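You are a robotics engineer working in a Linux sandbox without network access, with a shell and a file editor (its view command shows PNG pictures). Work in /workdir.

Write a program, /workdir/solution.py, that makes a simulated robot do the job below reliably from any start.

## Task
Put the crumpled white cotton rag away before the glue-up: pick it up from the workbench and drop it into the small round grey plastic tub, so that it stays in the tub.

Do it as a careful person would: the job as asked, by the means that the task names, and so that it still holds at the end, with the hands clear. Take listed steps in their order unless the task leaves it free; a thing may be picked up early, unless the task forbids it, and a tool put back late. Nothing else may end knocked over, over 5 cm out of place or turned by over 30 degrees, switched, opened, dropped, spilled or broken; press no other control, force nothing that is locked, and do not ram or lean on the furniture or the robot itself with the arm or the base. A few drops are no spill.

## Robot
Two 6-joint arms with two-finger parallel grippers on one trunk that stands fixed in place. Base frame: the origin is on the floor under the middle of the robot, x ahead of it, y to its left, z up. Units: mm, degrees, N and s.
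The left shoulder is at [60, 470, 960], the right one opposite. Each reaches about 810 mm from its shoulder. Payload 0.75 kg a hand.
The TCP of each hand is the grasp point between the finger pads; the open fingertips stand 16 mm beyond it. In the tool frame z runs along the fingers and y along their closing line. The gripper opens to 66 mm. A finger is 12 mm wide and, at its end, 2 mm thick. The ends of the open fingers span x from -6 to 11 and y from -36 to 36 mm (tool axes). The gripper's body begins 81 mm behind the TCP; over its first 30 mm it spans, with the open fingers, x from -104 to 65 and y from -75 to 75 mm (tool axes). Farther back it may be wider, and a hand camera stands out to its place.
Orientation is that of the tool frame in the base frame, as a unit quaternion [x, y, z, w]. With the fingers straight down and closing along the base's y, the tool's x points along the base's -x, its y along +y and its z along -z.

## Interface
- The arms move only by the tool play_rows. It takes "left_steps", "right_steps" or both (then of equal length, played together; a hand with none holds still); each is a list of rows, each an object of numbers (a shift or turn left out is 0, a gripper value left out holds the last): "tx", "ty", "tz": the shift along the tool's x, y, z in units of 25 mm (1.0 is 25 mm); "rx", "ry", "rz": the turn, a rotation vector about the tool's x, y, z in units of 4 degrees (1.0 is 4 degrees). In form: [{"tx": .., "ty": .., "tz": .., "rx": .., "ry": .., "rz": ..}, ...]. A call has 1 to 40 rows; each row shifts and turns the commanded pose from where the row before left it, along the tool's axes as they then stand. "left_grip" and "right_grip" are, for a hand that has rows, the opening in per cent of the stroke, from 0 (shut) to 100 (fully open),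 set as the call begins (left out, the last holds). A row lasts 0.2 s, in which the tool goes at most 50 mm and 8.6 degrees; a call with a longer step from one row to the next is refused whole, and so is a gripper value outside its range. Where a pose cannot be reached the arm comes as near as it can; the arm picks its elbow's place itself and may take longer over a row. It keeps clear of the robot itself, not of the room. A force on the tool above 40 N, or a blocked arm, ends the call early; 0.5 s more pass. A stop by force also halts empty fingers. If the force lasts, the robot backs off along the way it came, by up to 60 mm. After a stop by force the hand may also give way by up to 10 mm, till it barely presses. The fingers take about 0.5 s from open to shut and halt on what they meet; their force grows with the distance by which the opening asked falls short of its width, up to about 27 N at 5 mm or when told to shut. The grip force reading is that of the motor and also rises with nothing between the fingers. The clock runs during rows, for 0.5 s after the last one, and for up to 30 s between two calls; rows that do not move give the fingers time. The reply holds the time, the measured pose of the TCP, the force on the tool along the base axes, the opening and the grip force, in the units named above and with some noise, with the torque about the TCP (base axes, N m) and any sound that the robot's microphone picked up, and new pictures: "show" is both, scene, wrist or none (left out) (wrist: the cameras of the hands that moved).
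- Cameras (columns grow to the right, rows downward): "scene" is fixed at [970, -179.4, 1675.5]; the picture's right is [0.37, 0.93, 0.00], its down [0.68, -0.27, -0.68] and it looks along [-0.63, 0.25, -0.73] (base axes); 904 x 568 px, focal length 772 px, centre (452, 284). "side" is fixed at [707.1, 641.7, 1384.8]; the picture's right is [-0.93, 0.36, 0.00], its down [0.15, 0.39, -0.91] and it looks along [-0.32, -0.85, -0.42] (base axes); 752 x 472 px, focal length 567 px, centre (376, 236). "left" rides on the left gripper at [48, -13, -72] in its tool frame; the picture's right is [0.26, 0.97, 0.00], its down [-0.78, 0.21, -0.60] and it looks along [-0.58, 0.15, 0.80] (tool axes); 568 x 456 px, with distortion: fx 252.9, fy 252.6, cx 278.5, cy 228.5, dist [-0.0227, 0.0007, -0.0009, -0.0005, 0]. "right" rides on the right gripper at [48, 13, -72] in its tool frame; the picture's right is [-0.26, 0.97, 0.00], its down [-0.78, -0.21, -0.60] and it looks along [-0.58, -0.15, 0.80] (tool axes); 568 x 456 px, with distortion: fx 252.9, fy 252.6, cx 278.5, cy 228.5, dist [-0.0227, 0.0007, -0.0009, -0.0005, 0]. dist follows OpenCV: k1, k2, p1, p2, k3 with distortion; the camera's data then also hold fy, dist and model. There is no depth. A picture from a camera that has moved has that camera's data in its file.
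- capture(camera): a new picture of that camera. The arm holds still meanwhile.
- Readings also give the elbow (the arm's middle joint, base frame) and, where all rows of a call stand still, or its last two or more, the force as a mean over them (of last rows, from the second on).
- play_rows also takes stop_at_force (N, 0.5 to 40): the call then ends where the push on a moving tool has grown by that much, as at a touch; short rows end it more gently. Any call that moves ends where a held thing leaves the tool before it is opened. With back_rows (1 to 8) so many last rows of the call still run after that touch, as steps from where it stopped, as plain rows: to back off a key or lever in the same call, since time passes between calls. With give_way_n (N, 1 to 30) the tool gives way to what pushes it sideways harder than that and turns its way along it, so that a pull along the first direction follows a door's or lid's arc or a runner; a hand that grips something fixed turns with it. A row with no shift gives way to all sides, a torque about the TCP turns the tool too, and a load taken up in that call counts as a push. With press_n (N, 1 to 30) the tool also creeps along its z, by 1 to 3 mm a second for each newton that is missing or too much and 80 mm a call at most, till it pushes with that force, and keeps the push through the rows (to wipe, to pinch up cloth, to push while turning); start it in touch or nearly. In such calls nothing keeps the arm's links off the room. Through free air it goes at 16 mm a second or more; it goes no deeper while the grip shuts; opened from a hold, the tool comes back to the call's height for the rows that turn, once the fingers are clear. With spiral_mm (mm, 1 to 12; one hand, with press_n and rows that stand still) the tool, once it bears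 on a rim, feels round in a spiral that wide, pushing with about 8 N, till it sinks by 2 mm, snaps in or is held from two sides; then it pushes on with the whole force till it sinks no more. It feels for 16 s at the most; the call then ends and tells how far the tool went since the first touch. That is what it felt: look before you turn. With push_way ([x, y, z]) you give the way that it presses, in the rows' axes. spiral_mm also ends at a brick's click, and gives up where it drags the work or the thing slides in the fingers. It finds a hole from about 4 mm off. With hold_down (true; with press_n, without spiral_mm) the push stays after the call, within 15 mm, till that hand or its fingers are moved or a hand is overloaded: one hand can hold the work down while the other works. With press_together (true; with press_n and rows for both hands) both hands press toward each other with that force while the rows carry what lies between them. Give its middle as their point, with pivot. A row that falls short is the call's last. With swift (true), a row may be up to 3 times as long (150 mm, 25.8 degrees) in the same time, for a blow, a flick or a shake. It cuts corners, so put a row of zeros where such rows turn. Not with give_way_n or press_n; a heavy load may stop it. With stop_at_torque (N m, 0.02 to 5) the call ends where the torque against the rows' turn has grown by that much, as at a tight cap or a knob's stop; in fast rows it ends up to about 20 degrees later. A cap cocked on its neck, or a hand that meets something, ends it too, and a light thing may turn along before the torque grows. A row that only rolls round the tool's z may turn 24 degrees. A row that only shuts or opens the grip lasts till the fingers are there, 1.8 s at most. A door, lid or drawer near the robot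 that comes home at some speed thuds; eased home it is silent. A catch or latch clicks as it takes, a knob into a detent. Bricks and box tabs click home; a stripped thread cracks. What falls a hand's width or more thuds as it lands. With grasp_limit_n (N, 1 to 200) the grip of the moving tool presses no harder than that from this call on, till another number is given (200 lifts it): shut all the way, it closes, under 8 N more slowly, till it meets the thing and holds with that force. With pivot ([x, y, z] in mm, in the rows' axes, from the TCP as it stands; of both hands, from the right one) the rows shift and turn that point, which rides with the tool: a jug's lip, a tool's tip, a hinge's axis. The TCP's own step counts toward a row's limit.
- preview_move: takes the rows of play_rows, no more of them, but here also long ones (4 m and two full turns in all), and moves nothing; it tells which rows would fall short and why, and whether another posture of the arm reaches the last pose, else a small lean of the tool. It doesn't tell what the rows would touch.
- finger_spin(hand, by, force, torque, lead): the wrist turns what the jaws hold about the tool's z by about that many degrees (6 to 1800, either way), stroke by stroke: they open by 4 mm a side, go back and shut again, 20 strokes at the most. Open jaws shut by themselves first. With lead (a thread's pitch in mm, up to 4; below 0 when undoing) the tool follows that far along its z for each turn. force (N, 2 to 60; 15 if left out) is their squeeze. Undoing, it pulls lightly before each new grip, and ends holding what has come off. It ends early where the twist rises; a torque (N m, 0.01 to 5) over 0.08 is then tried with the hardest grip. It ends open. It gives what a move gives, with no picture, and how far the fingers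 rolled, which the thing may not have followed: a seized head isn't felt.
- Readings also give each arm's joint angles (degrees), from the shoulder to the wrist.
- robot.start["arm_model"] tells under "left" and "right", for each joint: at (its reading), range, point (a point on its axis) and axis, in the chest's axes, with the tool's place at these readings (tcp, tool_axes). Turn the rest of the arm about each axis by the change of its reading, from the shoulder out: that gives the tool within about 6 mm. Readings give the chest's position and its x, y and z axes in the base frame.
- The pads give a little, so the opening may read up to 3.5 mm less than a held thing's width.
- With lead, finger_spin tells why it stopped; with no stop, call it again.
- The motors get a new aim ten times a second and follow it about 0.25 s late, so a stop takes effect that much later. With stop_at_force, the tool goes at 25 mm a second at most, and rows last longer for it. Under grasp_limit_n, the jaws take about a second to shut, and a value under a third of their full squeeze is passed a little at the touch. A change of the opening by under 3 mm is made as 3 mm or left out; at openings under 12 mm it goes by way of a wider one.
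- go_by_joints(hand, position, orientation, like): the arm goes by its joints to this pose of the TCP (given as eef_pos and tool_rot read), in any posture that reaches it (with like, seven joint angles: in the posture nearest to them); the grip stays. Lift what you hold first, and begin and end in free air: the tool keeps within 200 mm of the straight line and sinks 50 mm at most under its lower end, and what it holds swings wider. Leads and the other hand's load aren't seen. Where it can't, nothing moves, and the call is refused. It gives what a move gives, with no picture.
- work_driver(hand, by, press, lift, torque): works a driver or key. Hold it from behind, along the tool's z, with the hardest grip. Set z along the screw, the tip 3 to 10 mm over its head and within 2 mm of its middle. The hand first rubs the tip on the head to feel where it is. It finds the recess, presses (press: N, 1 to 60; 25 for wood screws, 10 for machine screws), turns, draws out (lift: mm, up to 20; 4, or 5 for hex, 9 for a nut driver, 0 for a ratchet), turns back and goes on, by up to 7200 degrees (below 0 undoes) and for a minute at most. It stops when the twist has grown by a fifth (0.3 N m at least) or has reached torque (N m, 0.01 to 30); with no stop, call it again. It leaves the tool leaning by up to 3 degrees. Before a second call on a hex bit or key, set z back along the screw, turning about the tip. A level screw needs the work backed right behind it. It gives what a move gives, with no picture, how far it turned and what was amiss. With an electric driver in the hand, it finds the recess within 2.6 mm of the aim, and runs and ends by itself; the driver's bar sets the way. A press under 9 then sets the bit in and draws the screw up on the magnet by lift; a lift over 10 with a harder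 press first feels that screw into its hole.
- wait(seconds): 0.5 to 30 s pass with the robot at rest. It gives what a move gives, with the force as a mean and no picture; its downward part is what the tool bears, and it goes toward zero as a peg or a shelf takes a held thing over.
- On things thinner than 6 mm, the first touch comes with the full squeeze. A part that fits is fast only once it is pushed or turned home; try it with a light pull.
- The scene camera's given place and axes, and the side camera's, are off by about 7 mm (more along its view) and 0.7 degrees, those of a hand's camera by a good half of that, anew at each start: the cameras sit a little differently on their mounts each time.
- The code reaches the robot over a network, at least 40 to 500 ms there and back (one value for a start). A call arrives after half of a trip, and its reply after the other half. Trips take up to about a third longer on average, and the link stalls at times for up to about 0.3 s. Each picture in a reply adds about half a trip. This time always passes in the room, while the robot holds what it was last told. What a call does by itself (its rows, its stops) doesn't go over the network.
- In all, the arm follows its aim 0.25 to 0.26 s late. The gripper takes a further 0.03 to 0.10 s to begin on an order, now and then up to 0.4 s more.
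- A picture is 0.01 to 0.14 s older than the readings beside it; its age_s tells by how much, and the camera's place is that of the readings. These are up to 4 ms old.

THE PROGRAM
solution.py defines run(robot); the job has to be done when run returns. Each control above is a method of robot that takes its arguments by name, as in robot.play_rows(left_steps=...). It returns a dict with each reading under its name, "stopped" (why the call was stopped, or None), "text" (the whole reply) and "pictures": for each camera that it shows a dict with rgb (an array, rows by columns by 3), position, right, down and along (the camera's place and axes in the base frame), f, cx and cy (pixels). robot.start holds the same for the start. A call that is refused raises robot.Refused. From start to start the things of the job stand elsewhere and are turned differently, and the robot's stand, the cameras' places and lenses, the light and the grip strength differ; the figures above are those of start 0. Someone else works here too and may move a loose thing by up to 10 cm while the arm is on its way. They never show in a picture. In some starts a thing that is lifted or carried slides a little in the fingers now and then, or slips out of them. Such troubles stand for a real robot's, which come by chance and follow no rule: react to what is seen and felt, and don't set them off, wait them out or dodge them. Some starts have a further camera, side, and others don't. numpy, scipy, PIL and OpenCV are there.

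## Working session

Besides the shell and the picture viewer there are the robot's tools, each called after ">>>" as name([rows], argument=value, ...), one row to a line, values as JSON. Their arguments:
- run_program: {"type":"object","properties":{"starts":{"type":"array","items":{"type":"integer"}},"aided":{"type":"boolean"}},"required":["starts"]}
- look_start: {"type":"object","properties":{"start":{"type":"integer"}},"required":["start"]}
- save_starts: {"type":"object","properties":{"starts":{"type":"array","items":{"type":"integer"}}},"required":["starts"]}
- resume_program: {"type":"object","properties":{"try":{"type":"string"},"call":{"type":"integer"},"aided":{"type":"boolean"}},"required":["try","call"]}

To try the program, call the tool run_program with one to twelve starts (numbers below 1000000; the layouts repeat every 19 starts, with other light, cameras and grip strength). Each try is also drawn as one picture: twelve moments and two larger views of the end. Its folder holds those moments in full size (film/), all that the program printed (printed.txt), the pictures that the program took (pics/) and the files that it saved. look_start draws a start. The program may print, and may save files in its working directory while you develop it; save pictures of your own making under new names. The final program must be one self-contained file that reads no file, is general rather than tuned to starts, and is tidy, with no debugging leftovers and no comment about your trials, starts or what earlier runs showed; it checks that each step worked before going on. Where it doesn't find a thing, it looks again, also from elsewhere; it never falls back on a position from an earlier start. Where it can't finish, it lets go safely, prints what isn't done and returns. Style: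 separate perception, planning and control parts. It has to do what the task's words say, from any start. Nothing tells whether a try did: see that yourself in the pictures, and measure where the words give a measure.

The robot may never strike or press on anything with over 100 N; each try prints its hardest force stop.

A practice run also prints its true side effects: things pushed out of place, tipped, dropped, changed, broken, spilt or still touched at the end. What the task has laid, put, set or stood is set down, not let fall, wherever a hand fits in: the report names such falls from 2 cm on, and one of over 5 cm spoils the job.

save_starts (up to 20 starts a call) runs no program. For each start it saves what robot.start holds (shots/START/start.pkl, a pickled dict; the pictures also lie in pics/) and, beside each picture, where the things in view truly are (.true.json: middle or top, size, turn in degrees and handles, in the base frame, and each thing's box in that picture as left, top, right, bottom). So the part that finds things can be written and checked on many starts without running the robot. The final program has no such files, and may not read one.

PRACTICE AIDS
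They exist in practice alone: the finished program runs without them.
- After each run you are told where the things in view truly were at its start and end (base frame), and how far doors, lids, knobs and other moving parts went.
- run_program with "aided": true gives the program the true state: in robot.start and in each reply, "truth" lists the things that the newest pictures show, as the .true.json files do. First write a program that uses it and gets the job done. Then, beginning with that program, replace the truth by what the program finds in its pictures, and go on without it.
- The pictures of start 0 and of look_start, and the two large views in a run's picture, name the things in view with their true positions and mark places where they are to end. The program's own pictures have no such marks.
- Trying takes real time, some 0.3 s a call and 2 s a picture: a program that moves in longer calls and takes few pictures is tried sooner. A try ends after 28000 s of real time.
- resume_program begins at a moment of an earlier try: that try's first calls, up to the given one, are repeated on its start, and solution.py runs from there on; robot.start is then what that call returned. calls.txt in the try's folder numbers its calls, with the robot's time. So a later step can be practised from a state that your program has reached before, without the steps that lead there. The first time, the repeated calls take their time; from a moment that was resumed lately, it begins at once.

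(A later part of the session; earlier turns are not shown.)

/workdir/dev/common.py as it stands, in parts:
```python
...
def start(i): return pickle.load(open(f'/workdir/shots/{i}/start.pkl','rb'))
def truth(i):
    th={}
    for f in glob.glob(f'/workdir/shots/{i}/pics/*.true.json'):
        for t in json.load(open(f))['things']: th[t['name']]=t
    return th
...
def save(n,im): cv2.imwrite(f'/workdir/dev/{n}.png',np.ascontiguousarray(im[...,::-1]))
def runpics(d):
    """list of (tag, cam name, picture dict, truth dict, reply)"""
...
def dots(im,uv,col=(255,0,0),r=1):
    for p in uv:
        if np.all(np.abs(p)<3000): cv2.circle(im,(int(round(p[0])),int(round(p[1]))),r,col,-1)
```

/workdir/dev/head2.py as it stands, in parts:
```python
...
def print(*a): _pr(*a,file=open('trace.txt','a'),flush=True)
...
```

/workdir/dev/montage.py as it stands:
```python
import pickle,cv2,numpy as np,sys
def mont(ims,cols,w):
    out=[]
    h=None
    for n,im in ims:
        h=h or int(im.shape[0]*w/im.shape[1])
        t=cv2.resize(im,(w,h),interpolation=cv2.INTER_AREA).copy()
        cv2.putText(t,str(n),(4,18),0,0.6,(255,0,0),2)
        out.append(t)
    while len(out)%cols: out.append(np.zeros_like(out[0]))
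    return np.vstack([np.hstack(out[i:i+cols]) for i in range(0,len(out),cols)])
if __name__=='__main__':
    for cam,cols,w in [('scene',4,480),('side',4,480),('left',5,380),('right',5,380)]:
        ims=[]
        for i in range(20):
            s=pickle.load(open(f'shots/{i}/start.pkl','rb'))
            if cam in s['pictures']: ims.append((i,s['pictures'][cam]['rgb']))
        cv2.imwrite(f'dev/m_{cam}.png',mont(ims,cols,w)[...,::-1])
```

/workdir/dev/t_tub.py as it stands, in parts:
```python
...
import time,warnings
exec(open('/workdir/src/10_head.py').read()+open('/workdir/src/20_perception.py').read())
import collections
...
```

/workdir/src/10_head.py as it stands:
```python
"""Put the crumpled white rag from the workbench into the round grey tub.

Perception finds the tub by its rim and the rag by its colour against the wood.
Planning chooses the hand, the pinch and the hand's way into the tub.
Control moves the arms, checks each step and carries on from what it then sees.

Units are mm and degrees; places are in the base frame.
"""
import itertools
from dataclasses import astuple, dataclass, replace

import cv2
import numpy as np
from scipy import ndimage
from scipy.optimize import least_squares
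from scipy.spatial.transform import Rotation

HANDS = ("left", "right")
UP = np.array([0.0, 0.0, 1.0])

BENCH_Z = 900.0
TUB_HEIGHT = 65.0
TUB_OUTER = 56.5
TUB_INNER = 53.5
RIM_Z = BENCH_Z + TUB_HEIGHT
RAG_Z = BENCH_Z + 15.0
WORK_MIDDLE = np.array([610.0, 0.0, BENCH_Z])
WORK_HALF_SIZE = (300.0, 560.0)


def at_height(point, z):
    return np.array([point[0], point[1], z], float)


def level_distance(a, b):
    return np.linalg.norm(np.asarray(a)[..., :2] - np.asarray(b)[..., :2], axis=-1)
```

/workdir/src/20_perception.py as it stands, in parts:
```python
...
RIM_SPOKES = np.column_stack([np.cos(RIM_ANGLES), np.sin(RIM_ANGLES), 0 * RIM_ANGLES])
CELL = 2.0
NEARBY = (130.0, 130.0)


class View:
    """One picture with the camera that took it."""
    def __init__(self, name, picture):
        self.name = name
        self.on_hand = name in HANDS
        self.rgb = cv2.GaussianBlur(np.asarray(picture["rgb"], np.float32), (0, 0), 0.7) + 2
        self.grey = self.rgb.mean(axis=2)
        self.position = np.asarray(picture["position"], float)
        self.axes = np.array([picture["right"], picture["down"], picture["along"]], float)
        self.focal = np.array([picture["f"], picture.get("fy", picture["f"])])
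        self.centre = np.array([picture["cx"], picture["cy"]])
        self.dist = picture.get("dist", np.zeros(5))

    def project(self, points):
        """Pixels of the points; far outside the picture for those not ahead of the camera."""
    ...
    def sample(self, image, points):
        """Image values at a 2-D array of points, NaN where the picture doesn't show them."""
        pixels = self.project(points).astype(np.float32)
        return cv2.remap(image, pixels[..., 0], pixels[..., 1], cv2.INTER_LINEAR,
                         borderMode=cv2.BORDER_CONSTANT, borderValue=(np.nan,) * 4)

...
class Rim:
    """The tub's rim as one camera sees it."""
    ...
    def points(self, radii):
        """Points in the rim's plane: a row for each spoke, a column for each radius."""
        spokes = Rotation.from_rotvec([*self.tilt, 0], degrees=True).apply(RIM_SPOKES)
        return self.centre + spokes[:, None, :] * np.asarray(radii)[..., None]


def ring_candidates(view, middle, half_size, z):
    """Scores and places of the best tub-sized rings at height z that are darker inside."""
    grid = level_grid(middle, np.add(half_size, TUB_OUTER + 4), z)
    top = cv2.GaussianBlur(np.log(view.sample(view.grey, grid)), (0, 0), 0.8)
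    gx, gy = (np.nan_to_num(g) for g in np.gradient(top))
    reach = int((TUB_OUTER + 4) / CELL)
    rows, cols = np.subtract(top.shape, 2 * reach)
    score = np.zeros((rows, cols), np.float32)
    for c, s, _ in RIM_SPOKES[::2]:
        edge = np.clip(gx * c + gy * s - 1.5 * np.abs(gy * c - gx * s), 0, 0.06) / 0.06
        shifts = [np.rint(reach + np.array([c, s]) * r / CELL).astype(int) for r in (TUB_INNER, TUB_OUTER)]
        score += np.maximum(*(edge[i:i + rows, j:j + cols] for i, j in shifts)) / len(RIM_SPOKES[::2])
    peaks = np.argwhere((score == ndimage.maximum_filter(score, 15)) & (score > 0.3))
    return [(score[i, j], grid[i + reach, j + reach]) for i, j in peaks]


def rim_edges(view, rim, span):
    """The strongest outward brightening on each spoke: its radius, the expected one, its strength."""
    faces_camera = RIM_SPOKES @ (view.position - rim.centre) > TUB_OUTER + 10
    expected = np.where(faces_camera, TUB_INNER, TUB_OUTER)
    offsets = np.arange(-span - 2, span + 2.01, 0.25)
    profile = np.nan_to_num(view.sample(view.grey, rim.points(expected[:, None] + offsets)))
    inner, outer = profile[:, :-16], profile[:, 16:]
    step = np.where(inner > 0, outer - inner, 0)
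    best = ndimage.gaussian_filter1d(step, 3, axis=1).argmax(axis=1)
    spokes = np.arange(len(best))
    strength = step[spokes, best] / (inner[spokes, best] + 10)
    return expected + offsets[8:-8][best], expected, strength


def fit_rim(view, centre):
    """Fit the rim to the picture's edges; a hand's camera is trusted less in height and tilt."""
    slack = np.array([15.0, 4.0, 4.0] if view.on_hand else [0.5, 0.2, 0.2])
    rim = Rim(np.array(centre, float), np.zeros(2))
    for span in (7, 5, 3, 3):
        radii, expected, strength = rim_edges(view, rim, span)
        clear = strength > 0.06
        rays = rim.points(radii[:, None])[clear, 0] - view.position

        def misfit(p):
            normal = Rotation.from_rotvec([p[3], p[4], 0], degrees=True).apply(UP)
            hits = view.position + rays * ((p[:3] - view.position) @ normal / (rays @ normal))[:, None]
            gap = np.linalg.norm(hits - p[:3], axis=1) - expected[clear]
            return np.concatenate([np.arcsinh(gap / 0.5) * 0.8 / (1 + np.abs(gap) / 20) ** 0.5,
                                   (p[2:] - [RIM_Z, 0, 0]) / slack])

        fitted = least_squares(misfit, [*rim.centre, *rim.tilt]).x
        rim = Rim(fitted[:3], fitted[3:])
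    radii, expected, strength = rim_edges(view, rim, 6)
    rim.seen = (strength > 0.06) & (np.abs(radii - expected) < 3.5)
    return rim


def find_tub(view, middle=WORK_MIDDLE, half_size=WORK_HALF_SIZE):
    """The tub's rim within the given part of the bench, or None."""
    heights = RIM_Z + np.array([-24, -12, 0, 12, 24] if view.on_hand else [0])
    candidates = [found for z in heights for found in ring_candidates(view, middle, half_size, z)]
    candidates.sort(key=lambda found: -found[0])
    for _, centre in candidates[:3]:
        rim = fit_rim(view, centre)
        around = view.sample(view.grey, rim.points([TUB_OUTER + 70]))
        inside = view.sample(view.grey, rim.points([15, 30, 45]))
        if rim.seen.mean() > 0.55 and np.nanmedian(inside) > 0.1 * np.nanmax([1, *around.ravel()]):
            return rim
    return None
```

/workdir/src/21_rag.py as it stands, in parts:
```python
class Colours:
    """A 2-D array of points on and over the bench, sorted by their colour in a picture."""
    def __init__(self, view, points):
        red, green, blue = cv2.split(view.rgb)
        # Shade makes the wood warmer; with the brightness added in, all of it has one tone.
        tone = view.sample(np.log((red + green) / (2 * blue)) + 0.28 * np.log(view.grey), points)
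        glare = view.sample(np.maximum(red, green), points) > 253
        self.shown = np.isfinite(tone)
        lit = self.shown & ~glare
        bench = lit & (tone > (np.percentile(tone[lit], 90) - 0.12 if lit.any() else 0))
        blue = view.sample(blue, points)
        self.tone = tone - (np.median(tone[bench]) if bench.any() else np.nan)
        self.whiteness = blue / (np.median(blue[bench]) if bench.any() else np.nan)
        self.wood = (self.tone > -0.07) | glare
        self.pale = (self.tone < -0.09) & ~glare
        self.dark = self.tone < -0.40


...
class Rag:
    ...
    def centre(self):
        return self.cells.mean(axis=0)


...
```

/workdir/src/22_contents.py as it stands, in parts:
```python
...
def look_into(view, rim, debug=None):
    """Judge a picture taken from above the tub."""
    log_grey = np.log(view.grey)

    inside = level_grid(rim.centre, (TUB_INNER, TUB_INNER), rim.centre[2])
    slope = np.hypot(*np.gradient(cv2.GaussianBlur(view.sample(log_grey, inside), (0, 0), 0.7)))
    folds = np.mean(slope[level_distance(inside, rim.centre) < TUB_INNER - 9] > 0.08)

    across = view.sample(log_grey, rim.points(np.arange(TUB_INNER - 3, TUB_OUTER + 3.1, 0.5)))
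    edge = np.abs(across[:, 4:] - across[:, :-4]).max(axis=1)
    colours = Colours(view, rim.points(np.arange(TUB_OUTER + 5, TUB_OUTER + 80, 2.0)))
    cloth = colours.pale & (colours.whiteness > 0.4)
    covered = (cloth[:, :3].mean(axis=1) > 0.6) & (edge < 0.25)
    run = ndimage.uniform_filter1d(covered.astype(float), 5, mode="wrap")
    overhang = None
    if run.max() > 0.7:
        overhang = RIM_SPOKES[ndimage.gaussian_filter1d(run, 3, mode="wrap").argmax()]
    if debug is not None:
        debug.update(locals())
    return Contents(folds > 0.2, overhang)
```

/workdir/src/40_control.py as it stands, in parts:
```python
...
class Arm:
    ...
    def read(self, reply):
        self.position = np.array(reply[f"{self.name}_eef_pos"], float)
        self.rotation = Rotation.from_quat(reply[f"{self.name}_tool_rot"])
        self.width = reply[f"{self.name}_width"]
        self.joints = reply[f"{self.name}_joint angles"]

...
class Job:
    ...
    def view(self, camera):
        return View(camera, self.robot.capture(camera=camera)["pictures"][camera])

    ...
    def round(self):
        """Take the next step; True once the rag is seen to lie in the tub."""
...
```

View /workdir/dev/a.png

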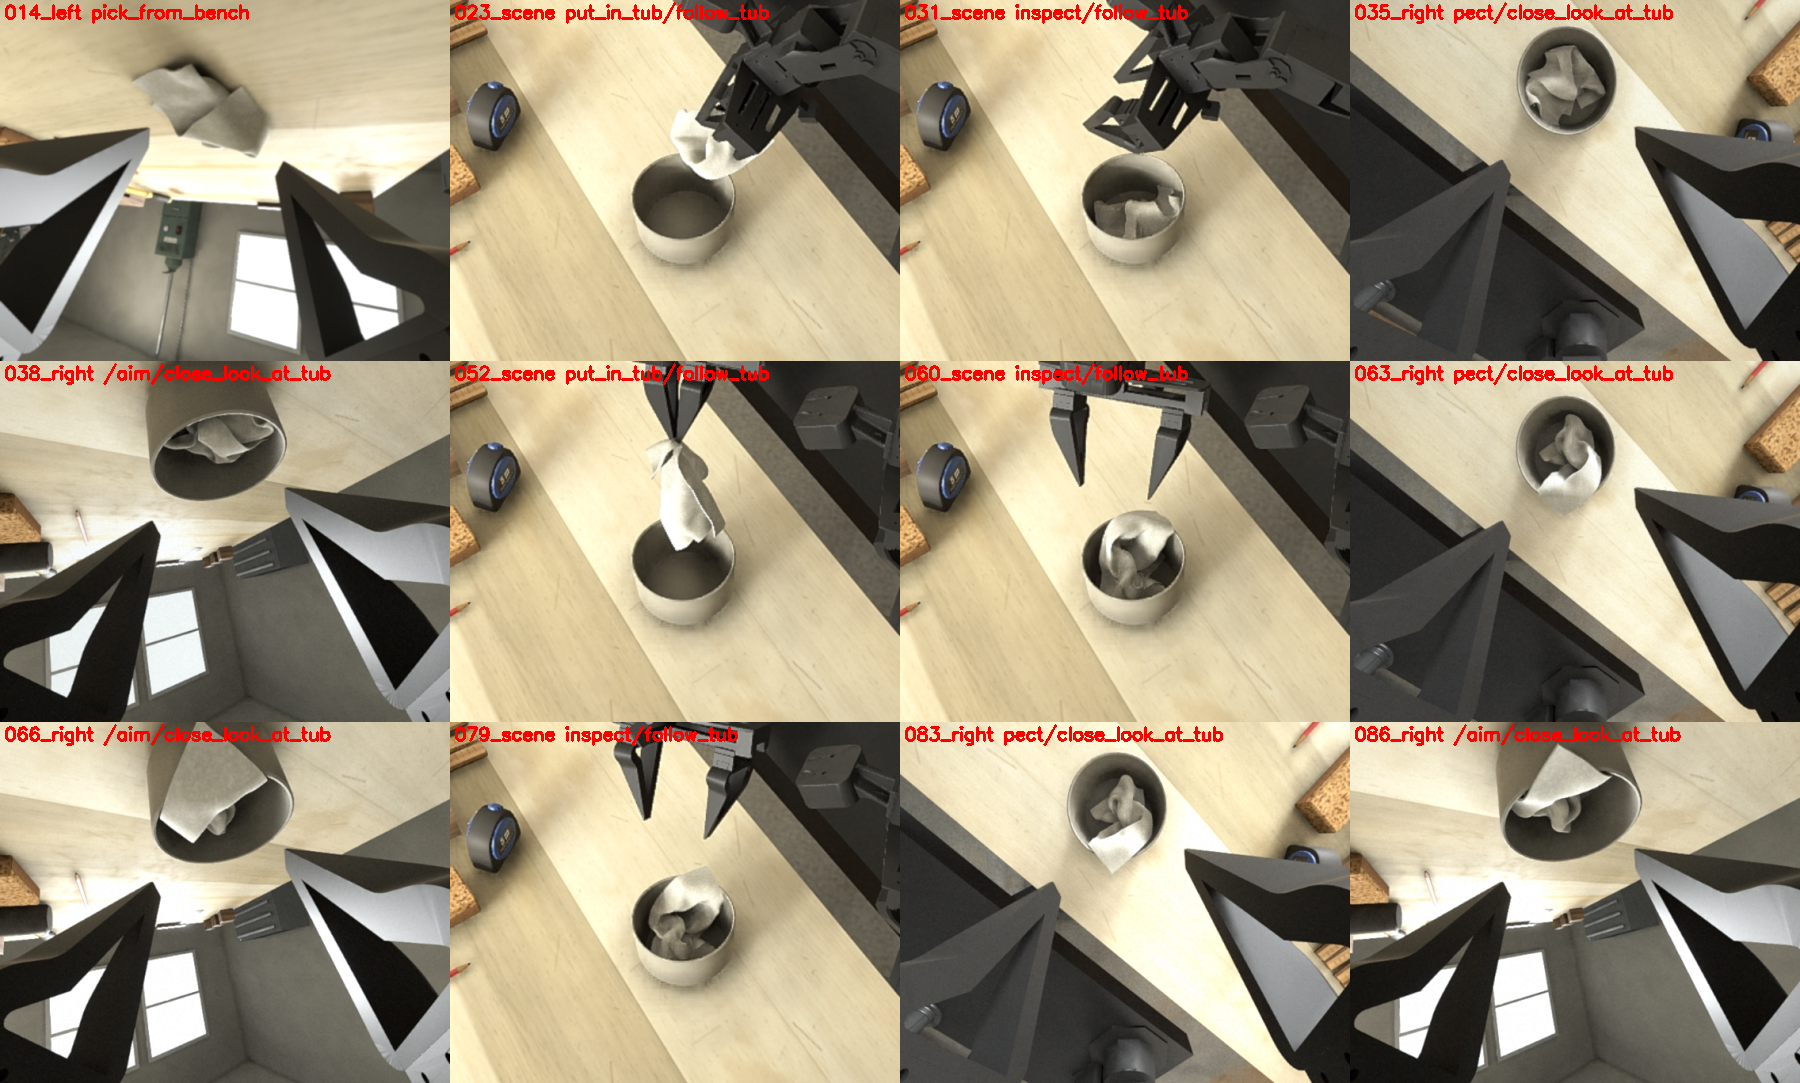

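```bash
cd /workdir/dev; cat > t_in.py <<'EOF'
from common import *
exec(''.join(open(f).read() for f in sorted(glob.glob('/workdir/src/[12]*.py'))))
ims=[]
pats=[a for a in sys.argv[1:] if a[0]!='-']
for d in sorted(sum([glob.glob('/workdir/runs/'+p) for p in pats],[])):
    n=0
    for tag,c,p,tr,rep in runpics(d):
        if not(tag=='top' or tag.startswith('inspect/close')) or 'duct end cap' not in tr: continue
        n+=1
        if n>2: break
        v=View(c,p); t=np.array(tr['duct end cap']['centre']); rim=find_tub(v,t,NEARBY); D={}
        k=look_into(v,rim,D)
        print(d[-11:],c,'filled' if k.filled else 'empty',k.overhang is not None,'folds %.2f run %.1f'%(D['folds'],D['run'].max()),rim.tilt.round(),rim.centre[2].round(),rim.seen.mean().round(2))
        im=cv2.resize(p['rgb'],None,fx=2,fy=2)
        radii,ex,st=rim_edges(v,rim,6)
        dots(im,v.project(rim.points(radii[:,None]))[st>0.06,0]*2+.5,(0,255,0),1)
        uv=v.project(rim.points([TUB_OUTER+8,TUB_OUTER+14,TUB_OUTER]))*2+.5
        dots(im,uv[:,2],(255,0,255),1)
        dots(im,uv[D['covered'],1],(255,0,0),2)
        q=(v.project(rim.centre)*2).astype(int); im=np.pad(im,((200,200),(200,200),(0,0)))[q[1]+20:q[1]+380,q[0]+20:q[0]+380]
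        ims.append((d[-7:]+' '+c,im))
save('a',mont(ims[:20],5,360))
EOF
python3 -W ignore t_in.py '011*' 010_start21 010_start31
```

```text
010_start21 left empty True folds 0.11 run 1.0 [-1. 14.] 943.0 0.71
010_start21 right filled True folds 0.21 run 1.0 [1. 3.] 962.0 0.78
010_start31 left filled False folds 0.35 run 0.0 [1. 0.] 973.0 0.82
010_start31 right filled False folds 0.36 run 0.0 [-6.  2.] 969.0 0.9
/011_start0 right filled True folds 0.50 run 1.0 [  2. -18.] 957.0 0.88
011_start18 left filled True folds 0.40 run 1.0 [-6. 16.] 958.0 0.79
011_start18 left filled True folds 0.41 run 1.0 [-6. 17.] 959.0 0.81
011_start31 right filled True folds 0.47 run 0.8 [-13.  17.] 949.0 0.83
011_start31 right filled True folds 0.57 run 1.0 [ 1. 14.] 960.0 0.72
/011_start6 right filled False folds 0.49 run 0.0 [9. 2.] 953.0 0.97
```

View /workdir/dev/a.png

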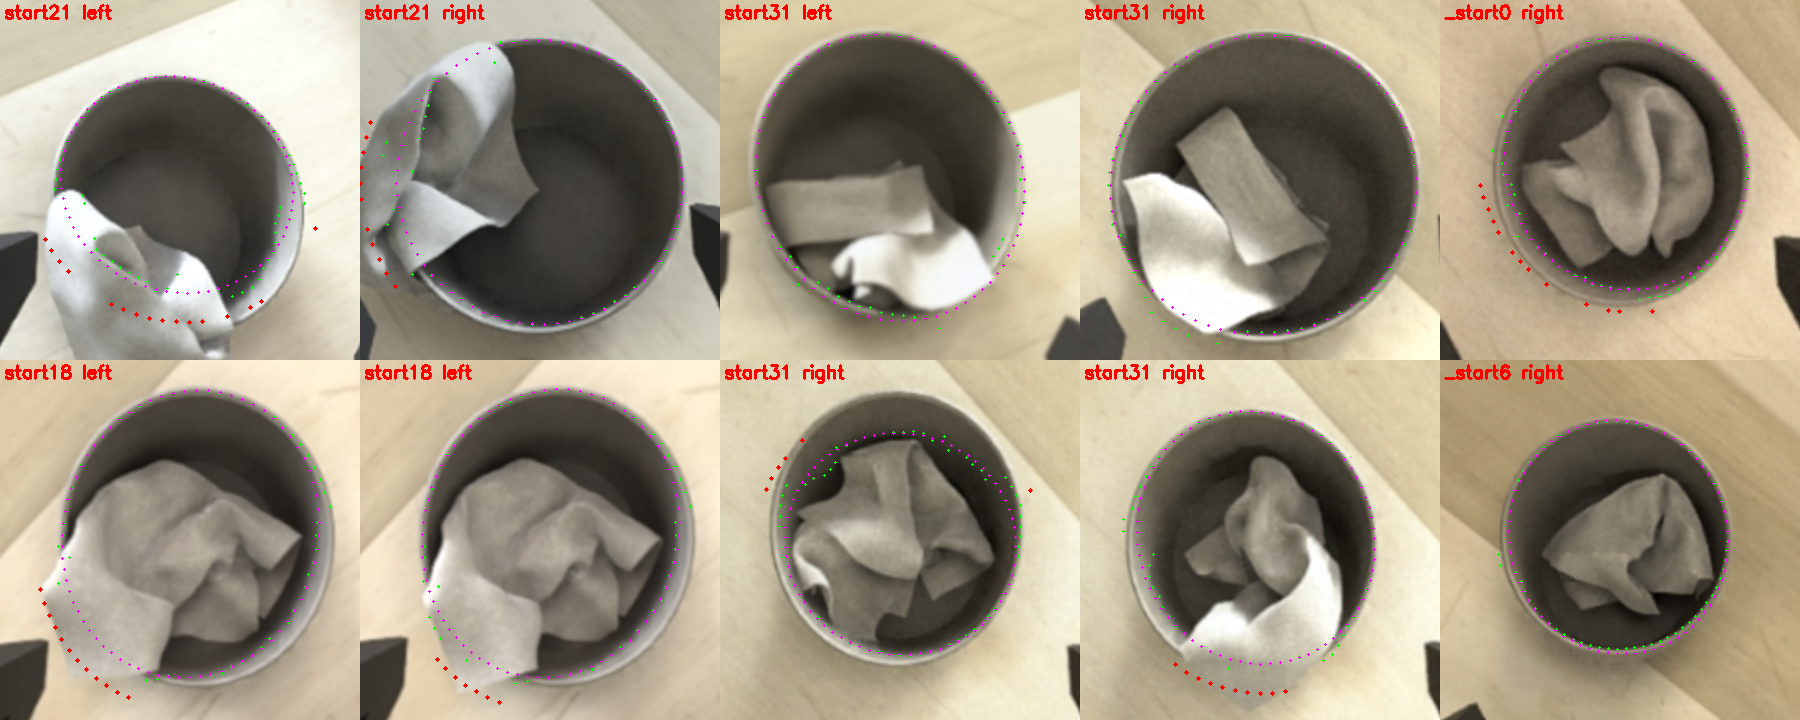

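```bash
cd /workdir; python3 - <<'EOF'
s=open('src/20_perception.py').read()
a=s.index("def rim_edges"); b=s.index("def find_tub")
s=s[:a]+'''def rim_edges(view, rim, span):
    """The sharp outward brightening nearest to the rim on each spoke: its radius, the expected one, and
    whether there is any. The soft shading of the tub's inner wall doesn't count."""
    faces_camera = RIM_SPOKES @ (view.position - rim.centre) > TUB_OUTER + 10
    expected = np.where(faces_camera, TUB_INNER, TUB_OUTER)
    offsets = np.arange(-16, 16.01, 0.25)
    profile = np.sqrt(view.sample(view.grey, rim.points(expected[:, None] + offsets)))
    fine, coarse = (ndimage.gaussian_filter1d(profile, sigma, axis=1, order=1) for sigma in (3, 10))
    sharp = np.nan_to_num(np.minimum(fine, 2 * (fine - coarse)) / profile) * 4
    peaks = (sharp == ndimage.maximum_filter1d(sharp, 7, axis=1)) & (sharp > 0.006) & (np.abs(offsets) < span)
    merit = np.where(peaks, np.sqrt(np.clip(sharp, 0, 0.04)) * np.exp(-(offsets / span) ** 2), 0)
    return expected + offsets[merit.argmax(axis=1)], expected, peaks.any(axis=1)


def fit_rim(view, centre):
    """Fit the rim to the picture's edges; a hand's camera is trusted less in height and tilt."""
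    slack = np.array([8.0, 1.5, 1.5] if view.on_hand else [0.5, 0.1, 0.1])
    rim = Rim(np.array(centre, float), np.zeros(2))
    for span in (8, 6, 4, 4):
        radii, expected, found = rim_edges(view, rim, span)
        rays = rim.points(radii[:, None])[found, 0] - view.position

        def misfit(p):
            normal = Rotation.from_rotvec([p[3], p[4], 0], degrees=True).apply(UP)
            hits = view.position + rays * ((p[:3] - view.position) @ normal / (rays @ normal))[:, None]
            gap = np.linalg.norm(hits - p[:3], axis=1) - expected[found]
            return np.concatenate([gap / np.hypot(gap, span / 3) * 2, (p[2:] - [RIM_Z, 0, 0]) / slack])

        fitted = least_squares(misfit, [*rim.centre, *rim.tilt]).x
        rim = Rim(fitted[:3], fitted[3:])
    rim.seen = rim_edges(view, rim, 3.5)[2]
    return rim


'''+s[b:]
open('src/20_perception.py','w').write(s)
EOF
cd dev; sed -i 's/st>0.06/st/' t_in.py; python3 -W ignore t_in.py '011*' 010_start21 010_start31 010_start18 010_start60 010_start25;  python3 -W ignore t_tub.py starts | sed 's/np.float64//g' | cut -c1-300; python3 -W ignore t_tub.py | grep -A1 -E "aim|watch|check|'top'|over|short" | sed 's/np.float64//g' | cut -c1-200
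```

```text
010_start18 left empty True folds 0.20 run 1.0 [-1.  3.] 945.0 0.74
010_start18 right empty True folds 0.16 run 1.0 [-2.  2.] 968.0 0.86
010_start21 left empty True folds 0.17 run 1.0 [5. 7.] 955.0 0.83
010_start21 right filled True folds 0.22 run 1.0 [-1.  1.] 962.0 0.79
010_start25 left empty True folds 0.17 run 0.8 [ 4. -2.] 961.0 0.96
010_start25 right empty False folds 0.05 run 0.4 [1. 1.] 960.0 0.99
010_start31 left filled False folds 0.35 run 0.0 [-1.  1.] 971.0 0.92
010_start31 right filled False folds 0.36 run 0.0 [-4.  1.] 968.0 0.92
010_start60 left filled True folds 0.61 run 1.0 [-0.  1.] 966.0 0.93
010_start60 right filled True folds 0.38 run 1.0 [1. 2.] 958.0 0.92
/011_start0 right filled True folds 0.43 run 1.0 [-0. -0.] 933.0 0.89
011_start18 left filled True folds 0.43 run 1.0 [-1.  1.] 955.0 0.86
011_start18 left filled True folds 0.43 run 1.0 [ 1. -1.] 953.0 0.83
011_start31 right filled True folds 0.37 run 0.8 [-1.  1.] 925.0 0.96
011_start31 right filled True folds 0.54 run 1.0 [-0. -1.] 959.0 0.82
/011_start6 right filled False folds 0.47 run 0.0 [ 3. -2.] 952.0 1.0
('start', 'scene') 100 miss [] wrong [(1, array([-35.4,  23.7,   0.1]), (0.71))]
      mean [ 0.8 -0.3  0.2] sd [8.8 8.5 0.3] max [22.9 29.2  1.2] seen min/med 0.68 1.00 tilt sd [0.1 0.1] t 0.12
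('start', 'side') 100 miss [8, 21, 42, 49, 52, 60, 84, 88] wrong [(96, array([17.2, 46.9,  0. ]), (0.64))]
      mean [ 1.4 -0.3 -0. ] sd [6.3 8.1 0.5] max [23.1 27.   1.1] seen min/med 0.57 0.97 tilt sd [0.1 0.1] t 0.13
('watch', 'scene') 8 miss [] wrong [('/009_start1', array([-35.3,  23.8,   0.2]), (0.69))]
      mean [-1.9  1.9  0. ] sd [7.5 9.6 0.3] max [17.2 15.5  0.5] seen min/med 0.74 0.99 tilt sd [0.1 0.1] t 0.03
('watch', 'right') 8 miss [] wrong []
      mean [ 0.7  3.5 -4.6] sd [ 7.9 11.9  6.9] max [10.9 19.9 18.4] seen min/med 1.00 1.00 tilt sd [1.3 1.1] t 0.07
--
('short', 'scene') 8 miss [] wrong [('/009_start1', array([-35.5,  23.9,   0.3]), (0.62))]
      mean [-1.4  1.8 -0. ] sd [6.4 9.5 0.3] max [13.2 15.5  0.6] seen min/med 0.76 0.99 tilt sd [0.1 0.1] t 0.04
('short', 'right') 8 miss [] wrong []
      mean [ 0.8  3.  -4. ] sd [ 8.3 11.5  7.3] max [12.5 21.2 19.3] seen min/med 1.00 1.00 tilt sd [1.3 1.3] t 0.07
('short', 'side') 8 miss ['009_start21'] wrong []
      mean [ 1.2  4.5 -0.2] sd [5.5 4.  0.3] max [11.3  8.1  0.5] seen min/med 0.79 0.85 tilt sd [0.1 0.1] t 0.05
('over', 'scene') 8 miss [] wrong [('/009_start1', array([-35.6,  24.2,   0.1]), (0.65))]
      mean [-1.4  1.9 -0. ] sd [6.4 9.6 0.1] max [13.  15.4  0.2] seen min/med 0.64 0.74 tilt sd [0. 0.] t 0.04
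('over', 'right') 8 miss [] wrong []
      mean [-0.5  2.2 -2.5] sd [ 8.  11.1  6.8] max [13.3 18.6 13. ] seen min/med 0.78 0.87 tilt sd [1.3 1. ] t 0.08
--
('check', 'scene') 8 miss [] wrong [('/009_start1', array([-35.4,  24.2,   0.2]), (0.68))]
      mean [-1.3  2.1 -0.1] sd [6.3 9.5 0.2] max [13.  15.6  0.5] seen min/med 0.74 0.94 tilt sd [0.1 0.1] t 0.03
('check', 'right') 16 miss [] wrong []
      mean [-0.2 -0.1 -1.4] sd [4.4 8.3 7.1] max [ 7.2 13.1 14.2] seen min/med 0.75 0.97 tilt sd [1.5 1.7] t 0.07
('check', 'side') 8 miss ['009_start21'] wrong []
      mean [ 1.3  4.7 -0.1] sd [5.5 4.  0.3] max [11.5  8.3  0.5] seen min/med 0.83 0.89 tilt sd [0.1 0.1] t 0.04
('aim', 'scene') 8 miss [] wrong []
      mean [-4.4  1.   0.2] sd [ 7.8 10.5  0.2] max [15.5 22.8  0.6] seen min/med 0.67 0.93 tilt sd [0.1 0. ] t 0.04
('aim', 'left') 8 miss [] wrong []
      mean [ 0.8 -1.1 -1.3] sd [4.2 5.3 5.8] max [6.3 8.8 9. ] seen min/med 0.99 1.00 tilt sd [1.7 2.2] t 0.07
('top', 'left') 8 miss [] wrong []
      mean [ 1.5 -3.9 -4.8] sd [ 6.1  2.7 11.6] max [11.1 10.1 26. ] seen min/med 0.71 0.90 tilt sd [1.9 2.1] t 0.07
--
('top', 'right') 8 miss [] wrong []
      mean [ 1.   0.9 -1.6] sd [2.9 5.  5.2] max [ 6.6  9.7 10. ] seen min/med 0.79 0.91 tilt sd [1.8 2.2] t 0.08
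```

View /workdir/dev/a.png

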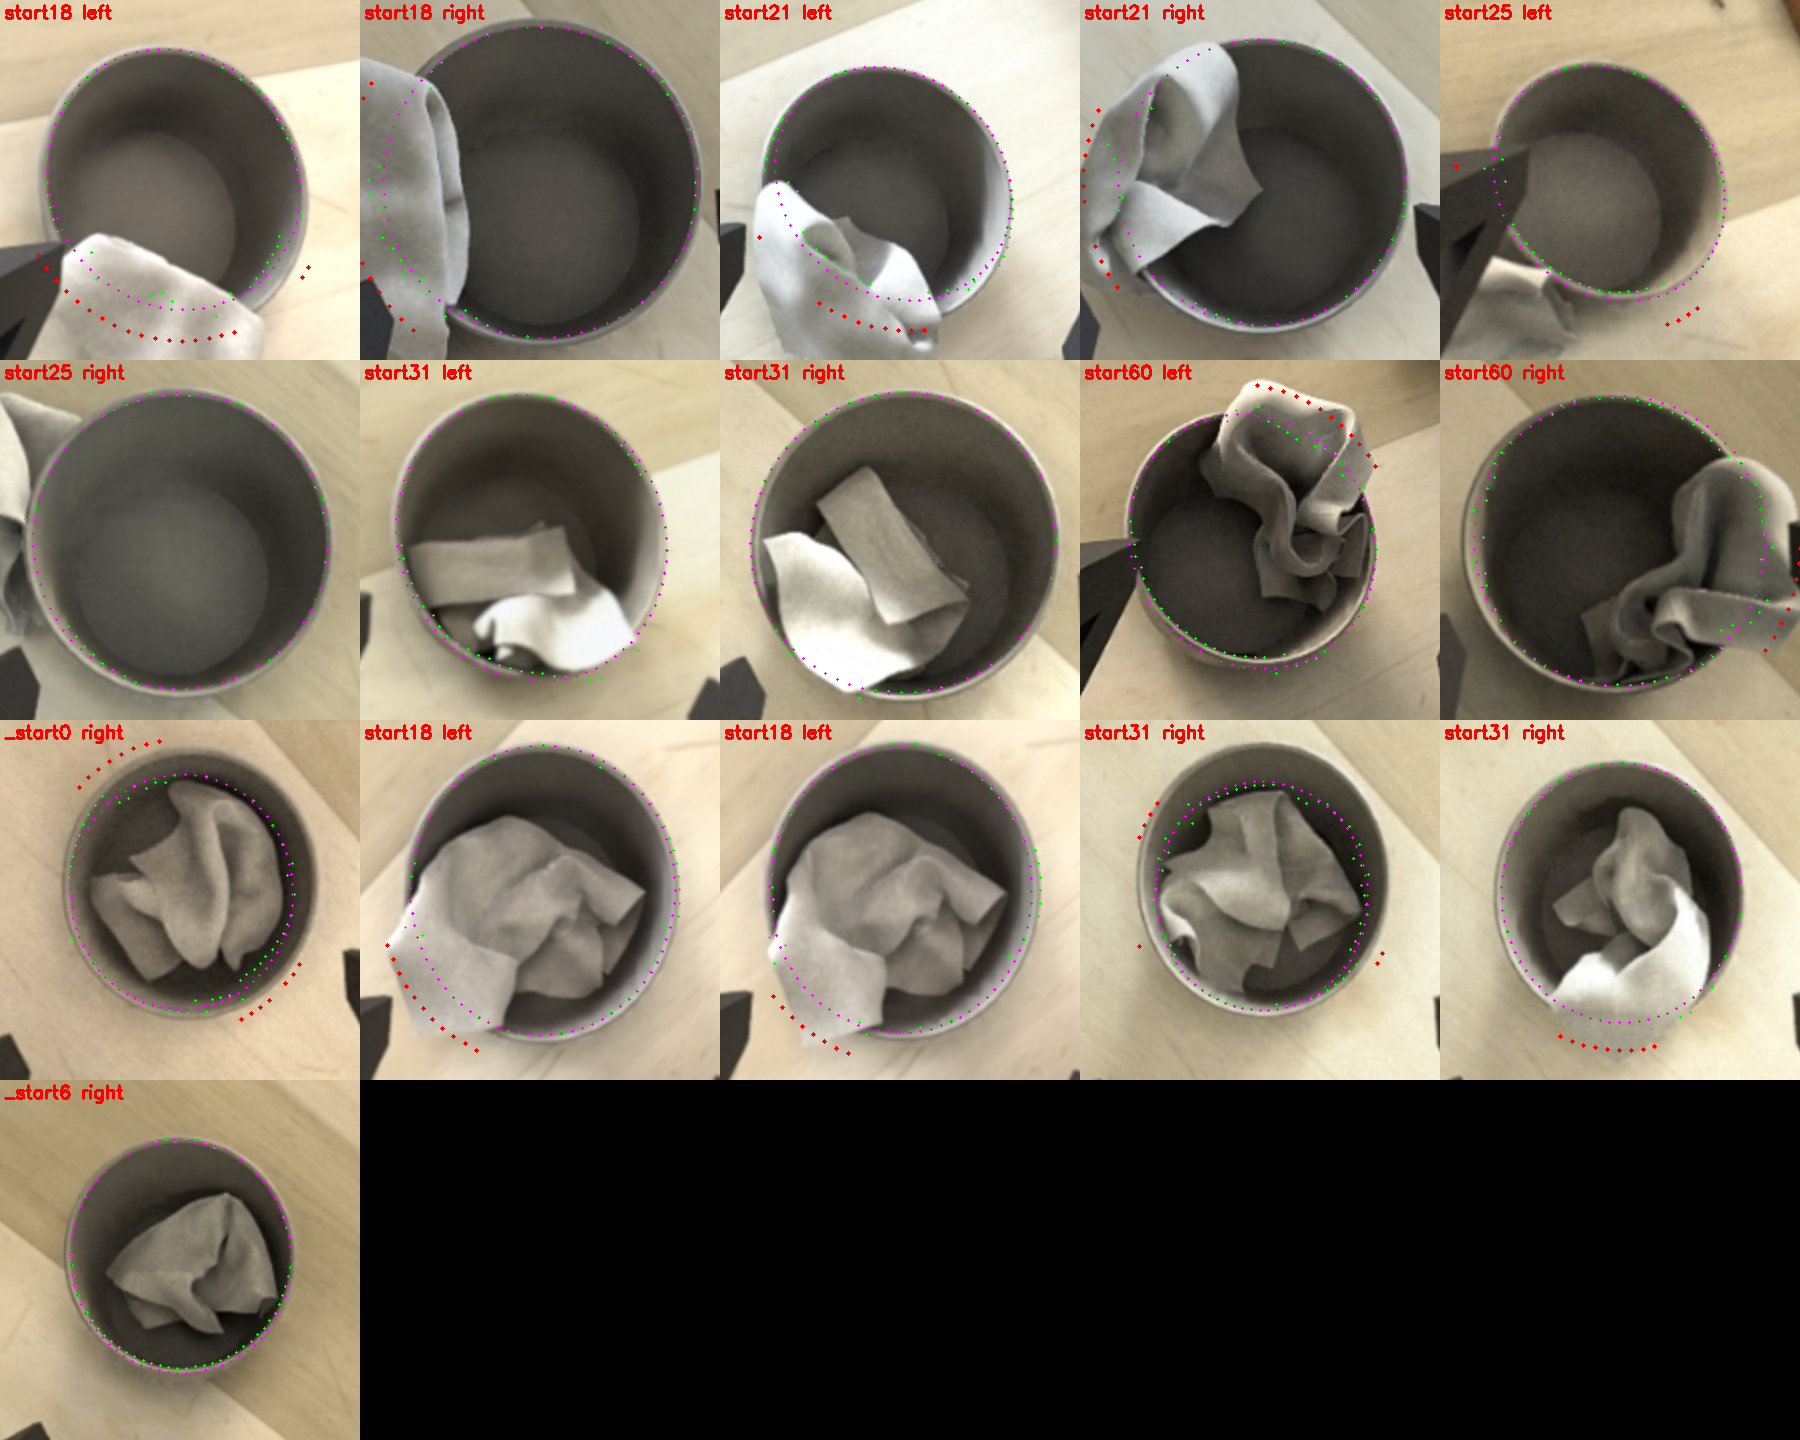

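```bash
cd /workdir; python3 - <<'EOF'
s=open('src/20_perception.py').read()
s=s.replace('''        self.rgb = cv2.GaussianBlur(np.asarray(picture["rgb"], np.float32), (0, 0), 0.7) + 2
        self.grey = self.rgb.mean(axis=2)
''','''        red, green, self.blue = cv2.split(cv2.GaussianBlur(np.asarray(picture["rgb"], np.float32), (0, 0), 0.7) + 2)
        self.brightest = np.maximum(red, green)
        self.log_grey = np.log((red + green + self.blue) / 3)
        self.warmth = np.log((red + green) / (2 * self.blue))
        self.woodiness = self.log_grey + WK * self.warmth
''')
s=s.replace("top = cv2.GaussianBlur(np.log(view.sample(view.grey, grid)), (0, 0), 0.8)","top = cv2.GaussianBlur(view.sample(view.woodiness, grid), (0, 0), 0.8)")
s=s.replace("profile = np.sqrt(view.sample(view.grey, rim.points(expected[:, None] + offsets)))","profile = np.exp(view.sample(view.woodiness, rim.points(expected[:, None] + offsets)) / 2)")
s=s.replace('''    """The sharp outward brightening nearest to the rim on each spoke: its radius, the expected one, and
    whether there is any. The soft shading of the tub's inner wall doesn't count."""''','''    """The sharp outward brightening near the rim on each spoke: its radius, the expected one, and
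    how clear it is, from 0 to 1. The soft shading of the tub's inner wall doesn't count."""''')
s=s.replace('''    merit = np.where(peaks, np.sqrt(np.clip(sharp, 0, 0.04)) * np.exp(-(offsets / span) ** 2), 0)
    return expected + offsets[merit.argmax(axis=1)], expected, peaks.any(axis=1)
''','''    clear = np.sqrt(np.clip(sharp / 0.04, 0, 1)) * peaks
    nearest = (clear * np.exp(-(offsets / span) ** 2)).argmax(axis=1)
    return expected + offsets[nearest], expected, clear.max(axis=1)
''')
s=s.replace('''        radii, expected, found = rim_edges(view, rim, span)
''','''        radii, expected, clear = rim_edges(view, rim, span)
        found = clear > 0
''')
s=s.replace("rim.seen = rim_edges(view, rim, 3.5)[2]","rim.seen = rim_edges(view, rim, 3.5)[2]")
a=s.index("def find_tub")
s=s[:a]+'''def tub_likeness(view, rim):
    """A tub has a clear rim at the right height, is grey but not black, and has wood behind it."""
    colours = Colours(view, rim.points(np.r_[15, 30, 45, np.arange(TUB_OUTER + 5, TUB_OUTER + 90, 6)]))
    if not colours.shown[:, :3].any() or not 0.08 < np.nanmedian(colours.whiteness[:, :3]) < 2:
        return 0.0
    behind = RIM_SPOKES @ (view.position - rim.centre) < TUB_OUTER + 10
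    on_wood = np.mean(colours.tone[behind, 3] > -0.12)
    return rim.seen.mean() * (0.8 + 0.2 * on_wood) - ((rim.centre[2] - RIM_Z) / 90) ** 2


def find_tub(view, middle=WORK_MIDDLE, half_size=WORK_HALF_SIZE):
    """The tub's rim within the given part of the bench, or None."""
    heights = RIM_Z + np.array([-20, -10, 0, 10, 20] if view.on_hand else [0])
    candidates = [found for z in heights for found in ring_candidates(view, middle, half_size, z)]
    candidates.sort(key=lambda found: -found[0])
    rims = [fit_rim(view, centre) for _, centre in candidates[:6]]
    best = max(rims, key=lambda rim: tub_likeness(view, rim), default=None)
    return best if best and tub_likeness(view, best) > TQ else None
'''
s=s.replace("CELL = 2.0","CELL = 2.0\nWK = 1.0\nTQ = 0.45")
open('src/20_perception.py','w').write(s)
s=open('src/21_rag.py').read()
s=s.replace("        red, green, blue = cv2.split(view.rgb)\n","")
s=s.replace("view.sample(np.log((red + green) / (2 * blue)) + 0.28 * np.log(view.grey), points)","view.sample(view.warmth + 0.28 * view.log_grey, points)")
s=s.replace("view.sample(np.maximum(red, green), points)","view.sample(view.brightest, points)").replace("view.sample(blue, points)","view.sample(view.blue, points)")
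open('src/21_rag.py','w').write(s)
s=open('src/22_contents.py').read()
s=s.replace("    log_grey = np.log(view.grey)\n\n","").replace("view.sample(log_grey","view.sample(view.log_grey")
open('src/22_contents.py','w').write(s)
EOF
cd dev; cat > t_tub.py <<'EOF'
from common import *
import time,warnings,collections
exec(''.join(open(f).read() for f in sorted(glob.glob('/workdir/src/[12]*.py'))))
for a in sys.argv[1:]:
    if '=' in a: exec(a)
TQ=-1
res=collections.defaultdict(list)
def one(key,name,c,p,t,local):
    v=View(c,p); t0=time.time()
    r=find_tub(v,t+[20,-15,0],NEARBY) if local else find_tub(v)
    e=np.array([999,0,0]) if r is None else r.centre-[t[0],t[1],965]
    q=0 if r is None else tub_likeness(v,r); t1=time.time()-t0
    f=0
    if not local:
        for m,h in(((760,-100,0),(110,450)),((500,-420,0),(200,140)),((500,350,0),(200,200))):
            r=find_tub(v,np.array(m),h)
            if r and level_distance(r.centre,t)>70: f=max(f,tub_likeness(v,r))
    res[key].append((name,e,q,f,t1))
if 'starts' in sys.argv:
  for i in range(100):
    s=start(i); t=np.array(truth(i)['duct end cap']['centre'])
    for c in ('scene','side'): one(('start',c),i,c,s['pictures'][c],t,False)
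else:
  for d in sorted(glob.glob('/workdir/runs/009*')+glob.glob('/workdir/runs/010*')):
    for tag,c,p,tr,rep in runpics(d):
        if (tag,c) in[('aim','left'),('over','scene'),('over','right'),('watch','right'),('back','scene'),('check','right'),('top','left'),('top','right')]:
            one((tag,c),d[-11:],c,p,np.array(tr['duct end cap']['centre']),True)
np.set_printoptions(precision=2,suppress=True)
for k,v in res.items():
    ok=[x for x in v if np.hypot(*x[1][:2])<40]; E=np.array([x[1] for x in ok]).reshape(-1,3)
    print(k,len(v),'wrong',[(x[0],x[1].round().tolist(),round(float(x[2]),2)) for x in v if np.hypot(*x[1][:2])>=40],'sd',E.std(0).round(1),'max',np.abs(E).max(0).round(),'q',np.percentile([x[2] for x in ok],[0,5,50]),'false',np.sort([x[3] for x in v])[-3:],'t %.2f'%np.mean([x[4] for x in v]))
EOF
(for w in 0 1 2; do echo WK $w; python3 -W ignore t_tub.py starts WK=$w | cut -c1-420; done) > /tmp/o1 & (for w in 0 1 2; do echo WK $w; python3 -W ignore t_tub.py WK=$w | cut -c1-200; done) > /tmp/o2; wait; cat /tmp/o1 /tmp/o2
```

```text
WK 0
('start', 'scene') 100 wrong [(1, [-35.0, 24.0, 0.0], 0.56)] sd [8.8 8.4 0.3] max [23. 30.  1.] q [0.6  0.67 0.95] false [0.47 0.51 0.53] t 0.33
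('start', 'side') 100 wrong [(49, [273.0, -304.0, -0.0], 0.38), (84, [442.0, -109.0, 0.0], 0.35), (96, [20.0, 47.0, 0.0], 0.45)] sd [7.6 7.9 0.4] max [34. 25.  1.] q [0.31 0.42 0.78] false [0.46 0.47 0.49] t 0.35
WK 1
('start', 'scene') 100 wrong [(1, [-35.0, 24.0, 0.0], 0.55)] sd [9.  8.6 0.3] max [23. 31.  1.] q [0.57 0.65 0.94] false [0.46 0.47 0.54] t 0.29
('start', 'side') 100 wrong [(42, [475.0, -90.0, 0.0], 0.3), (84, [446.0, -119.0, 0.0], 0.31), (96, [20.0, 47.0, 0.0], 0.41)] sd [7.  7.8 0.4] max [24. 25.  1.] q [0.34 0.41 0.76] false [0.42 0.47 0.51] t 0.32
WK 2
('start', 'scene') 100 wrong [(1, [-35.0, 24.0, 0.0], 0.55)] sd [9.  8.7 0.3] max [23. 31.  2.] q [0.55 0.66 0.92] false [0.49 0.51 0.58] t 0.29
('start', 'side') 100 wrong [(27, [-21.0, -223.0, 0.0], 0.44), (42, [17.0, -185.0, 0.0], 0.35), (49, [-14.0, 330.0, -0.0], 0.34), (60, [4.0, 485.0, 0.0], 0.41), (84, [437.0, -116.0, 0.0], 0.32), (91, [14.0, 601.0, -0.0], 0.44), (96, [20.0, 48.0, 0.0], 0.36)] sd [7.1 8.  0.4] max [23. 26.  1.] q [0.32 0.41 0.75] false [0.46 0.51 0.51] t 0.31
WK 0
('watch', 'right') 8 wrong [] sd [ 7.8 12.   6.7] max [11. 20. 18.] q [0.91 0.91 0.93] false [0 0 0] t 0.28
('over', 'scene') 8 wrong [('/009_start1', [-36.0, 24.0, 0.0], 0.54)] sd [6.4 9.5 0.1] max [13. 15.  0.] q [0.59 0.6  0.7 ] false [0 0 0] t 0.14
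('over', 'right') 8 wrong [] sd [ 7.5 12.3  5.7] max [14. 20. 13.] q [0.69 0.7  0.77] false [0 0 0] t 0.26
('check', 'right') 16 wrong [] sd [5.7 7.9 5.1] max [11. 13. 13.] q [0.68 0.73 0.93] false [0 0 0] t 0.27
('aim', 'left') 8 wrong [] sd [3.9 5.5 5.4] max [7. 9. 9.] q [0.88 0.88 0.93] false [0 0 0] t 0.33
('top', 'left') 8 wrong [] sd [3.7 2.8 5.8] max [ 6.  8. 12.] q [0.7  0.71 0.83] false [0 0 0] t 0.30
('back', 'scene') 8 wrong [] sd [ 7.8 10.6  0.3] max [16. 23.  1.] q [0.69 0.69 0.76] false [0 0 0] t 0.09
('top', 'right') 8 wrong [] sd [2.9 5.  5.4] max [ 7. 10. 10.] q [0.68 0.7  0.83] false [0 0 0] t 0.27
WK 1
('watch', 'right') 8 wrong [] sd [ 8.3 11.8  6.9] max [12. 20. 19.] q [0.88 0.89 0.93] false [0 0 0] t 0.26
('over', 'scene') 8 wrong [('/009_start1', [-36.0, 24.0, 0.0], 0.53)] sd [6.4 9.6 0.1] max [13. 15.  0.] q [0.57 0.58 0.72] false [0 0 0] t 0.20
('over', 'right') 8 wrong [] sd [ 7.  12.2  5.9] max [12. 20. 12.] q [0.69 0.69 0.77] false [0 0 0] t 0.26
('check', 'right') 16 wrong [] sd [6.1 8.1 7.3] max [11. 13. 20.] q [0.67 0.72 0.92] false [0 0 0] t 0.27
('aim', 'left') 8 wrong [] sd [3.5 5.  5.1] max [5. 9. 9.] q [0.86 0.87 0.91] false [0 0 0] t 0.32
('top', 'left') 8 wrong [] sd [3.5 2.7 5.4] max [ 6.  7. 11.] q [0.7  0.72 0.82] false [0 0 0] t 0.26
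('back', 'scene') 8 wrong [] sd [ 7.8 10.6  0.3] max [16. 23.  1.] q [0.66 0.68 0.74] false [0 0 0] t 0.07
('top', 'right') 8 wrong [] sd [3.  5.1 5.5] max [ 7. 10. 10.] q [0.68 0.7  0.81] false [0 0 0] t 0.25
WK 2
('watch', 'right') 8 wrong [] sd [ 8.1 11.7  6.7] max [12. 18. 18.] q [0.86 0.86 0.91] false [0 0 0] t 0.30
('over', 'scene') 8 wrong [('/009_start1', [-36.0, 24.0, 0.0], 0.53)] sd [6.4 9.6 0.1] max [13. 15.  0.] q [0.55 0.56 0.74] false [0 0 0] t 0.16
('over', 'right') 8 wrong [] sd [ 7.4 11.8  6.2] max [12. 19. 13.] q [0.66 0.67 0.76] false [0 0 0] t 0.27
('check', 'right') 16 wrong [] sd [5.8 8.4 7.3] max [11. 16. 20.] q [0.65 0.71 0.92] false [0 0 0] t 0.31
('aim', 'left') 8 wrong [] sd [3.6 5.5 4.8] max [ 5. 11.  8.] q [0.85 0.86 0.9 ] false [0 0 0] t 0.32
('top', 'left') 8 wrong [] sd [3.3 2.8 5.5] max [ 5.  8. 10.] q [0.72 0.73 0.82] false [0 0 0] t 0.29
('back', 'scene') 8 wrong [] sd [ 7.8 10.5  0.3] max [16. 23.  1.] q [0.64 0.66 0.75] false [0 0 0] t 0.09
('top', 'right') 8 wrong [] sd [3.7 5.  5. ] max [ 7. 10.  8.] q [0.67 0.69 0.82] false [0 0 0] t 0.31
```

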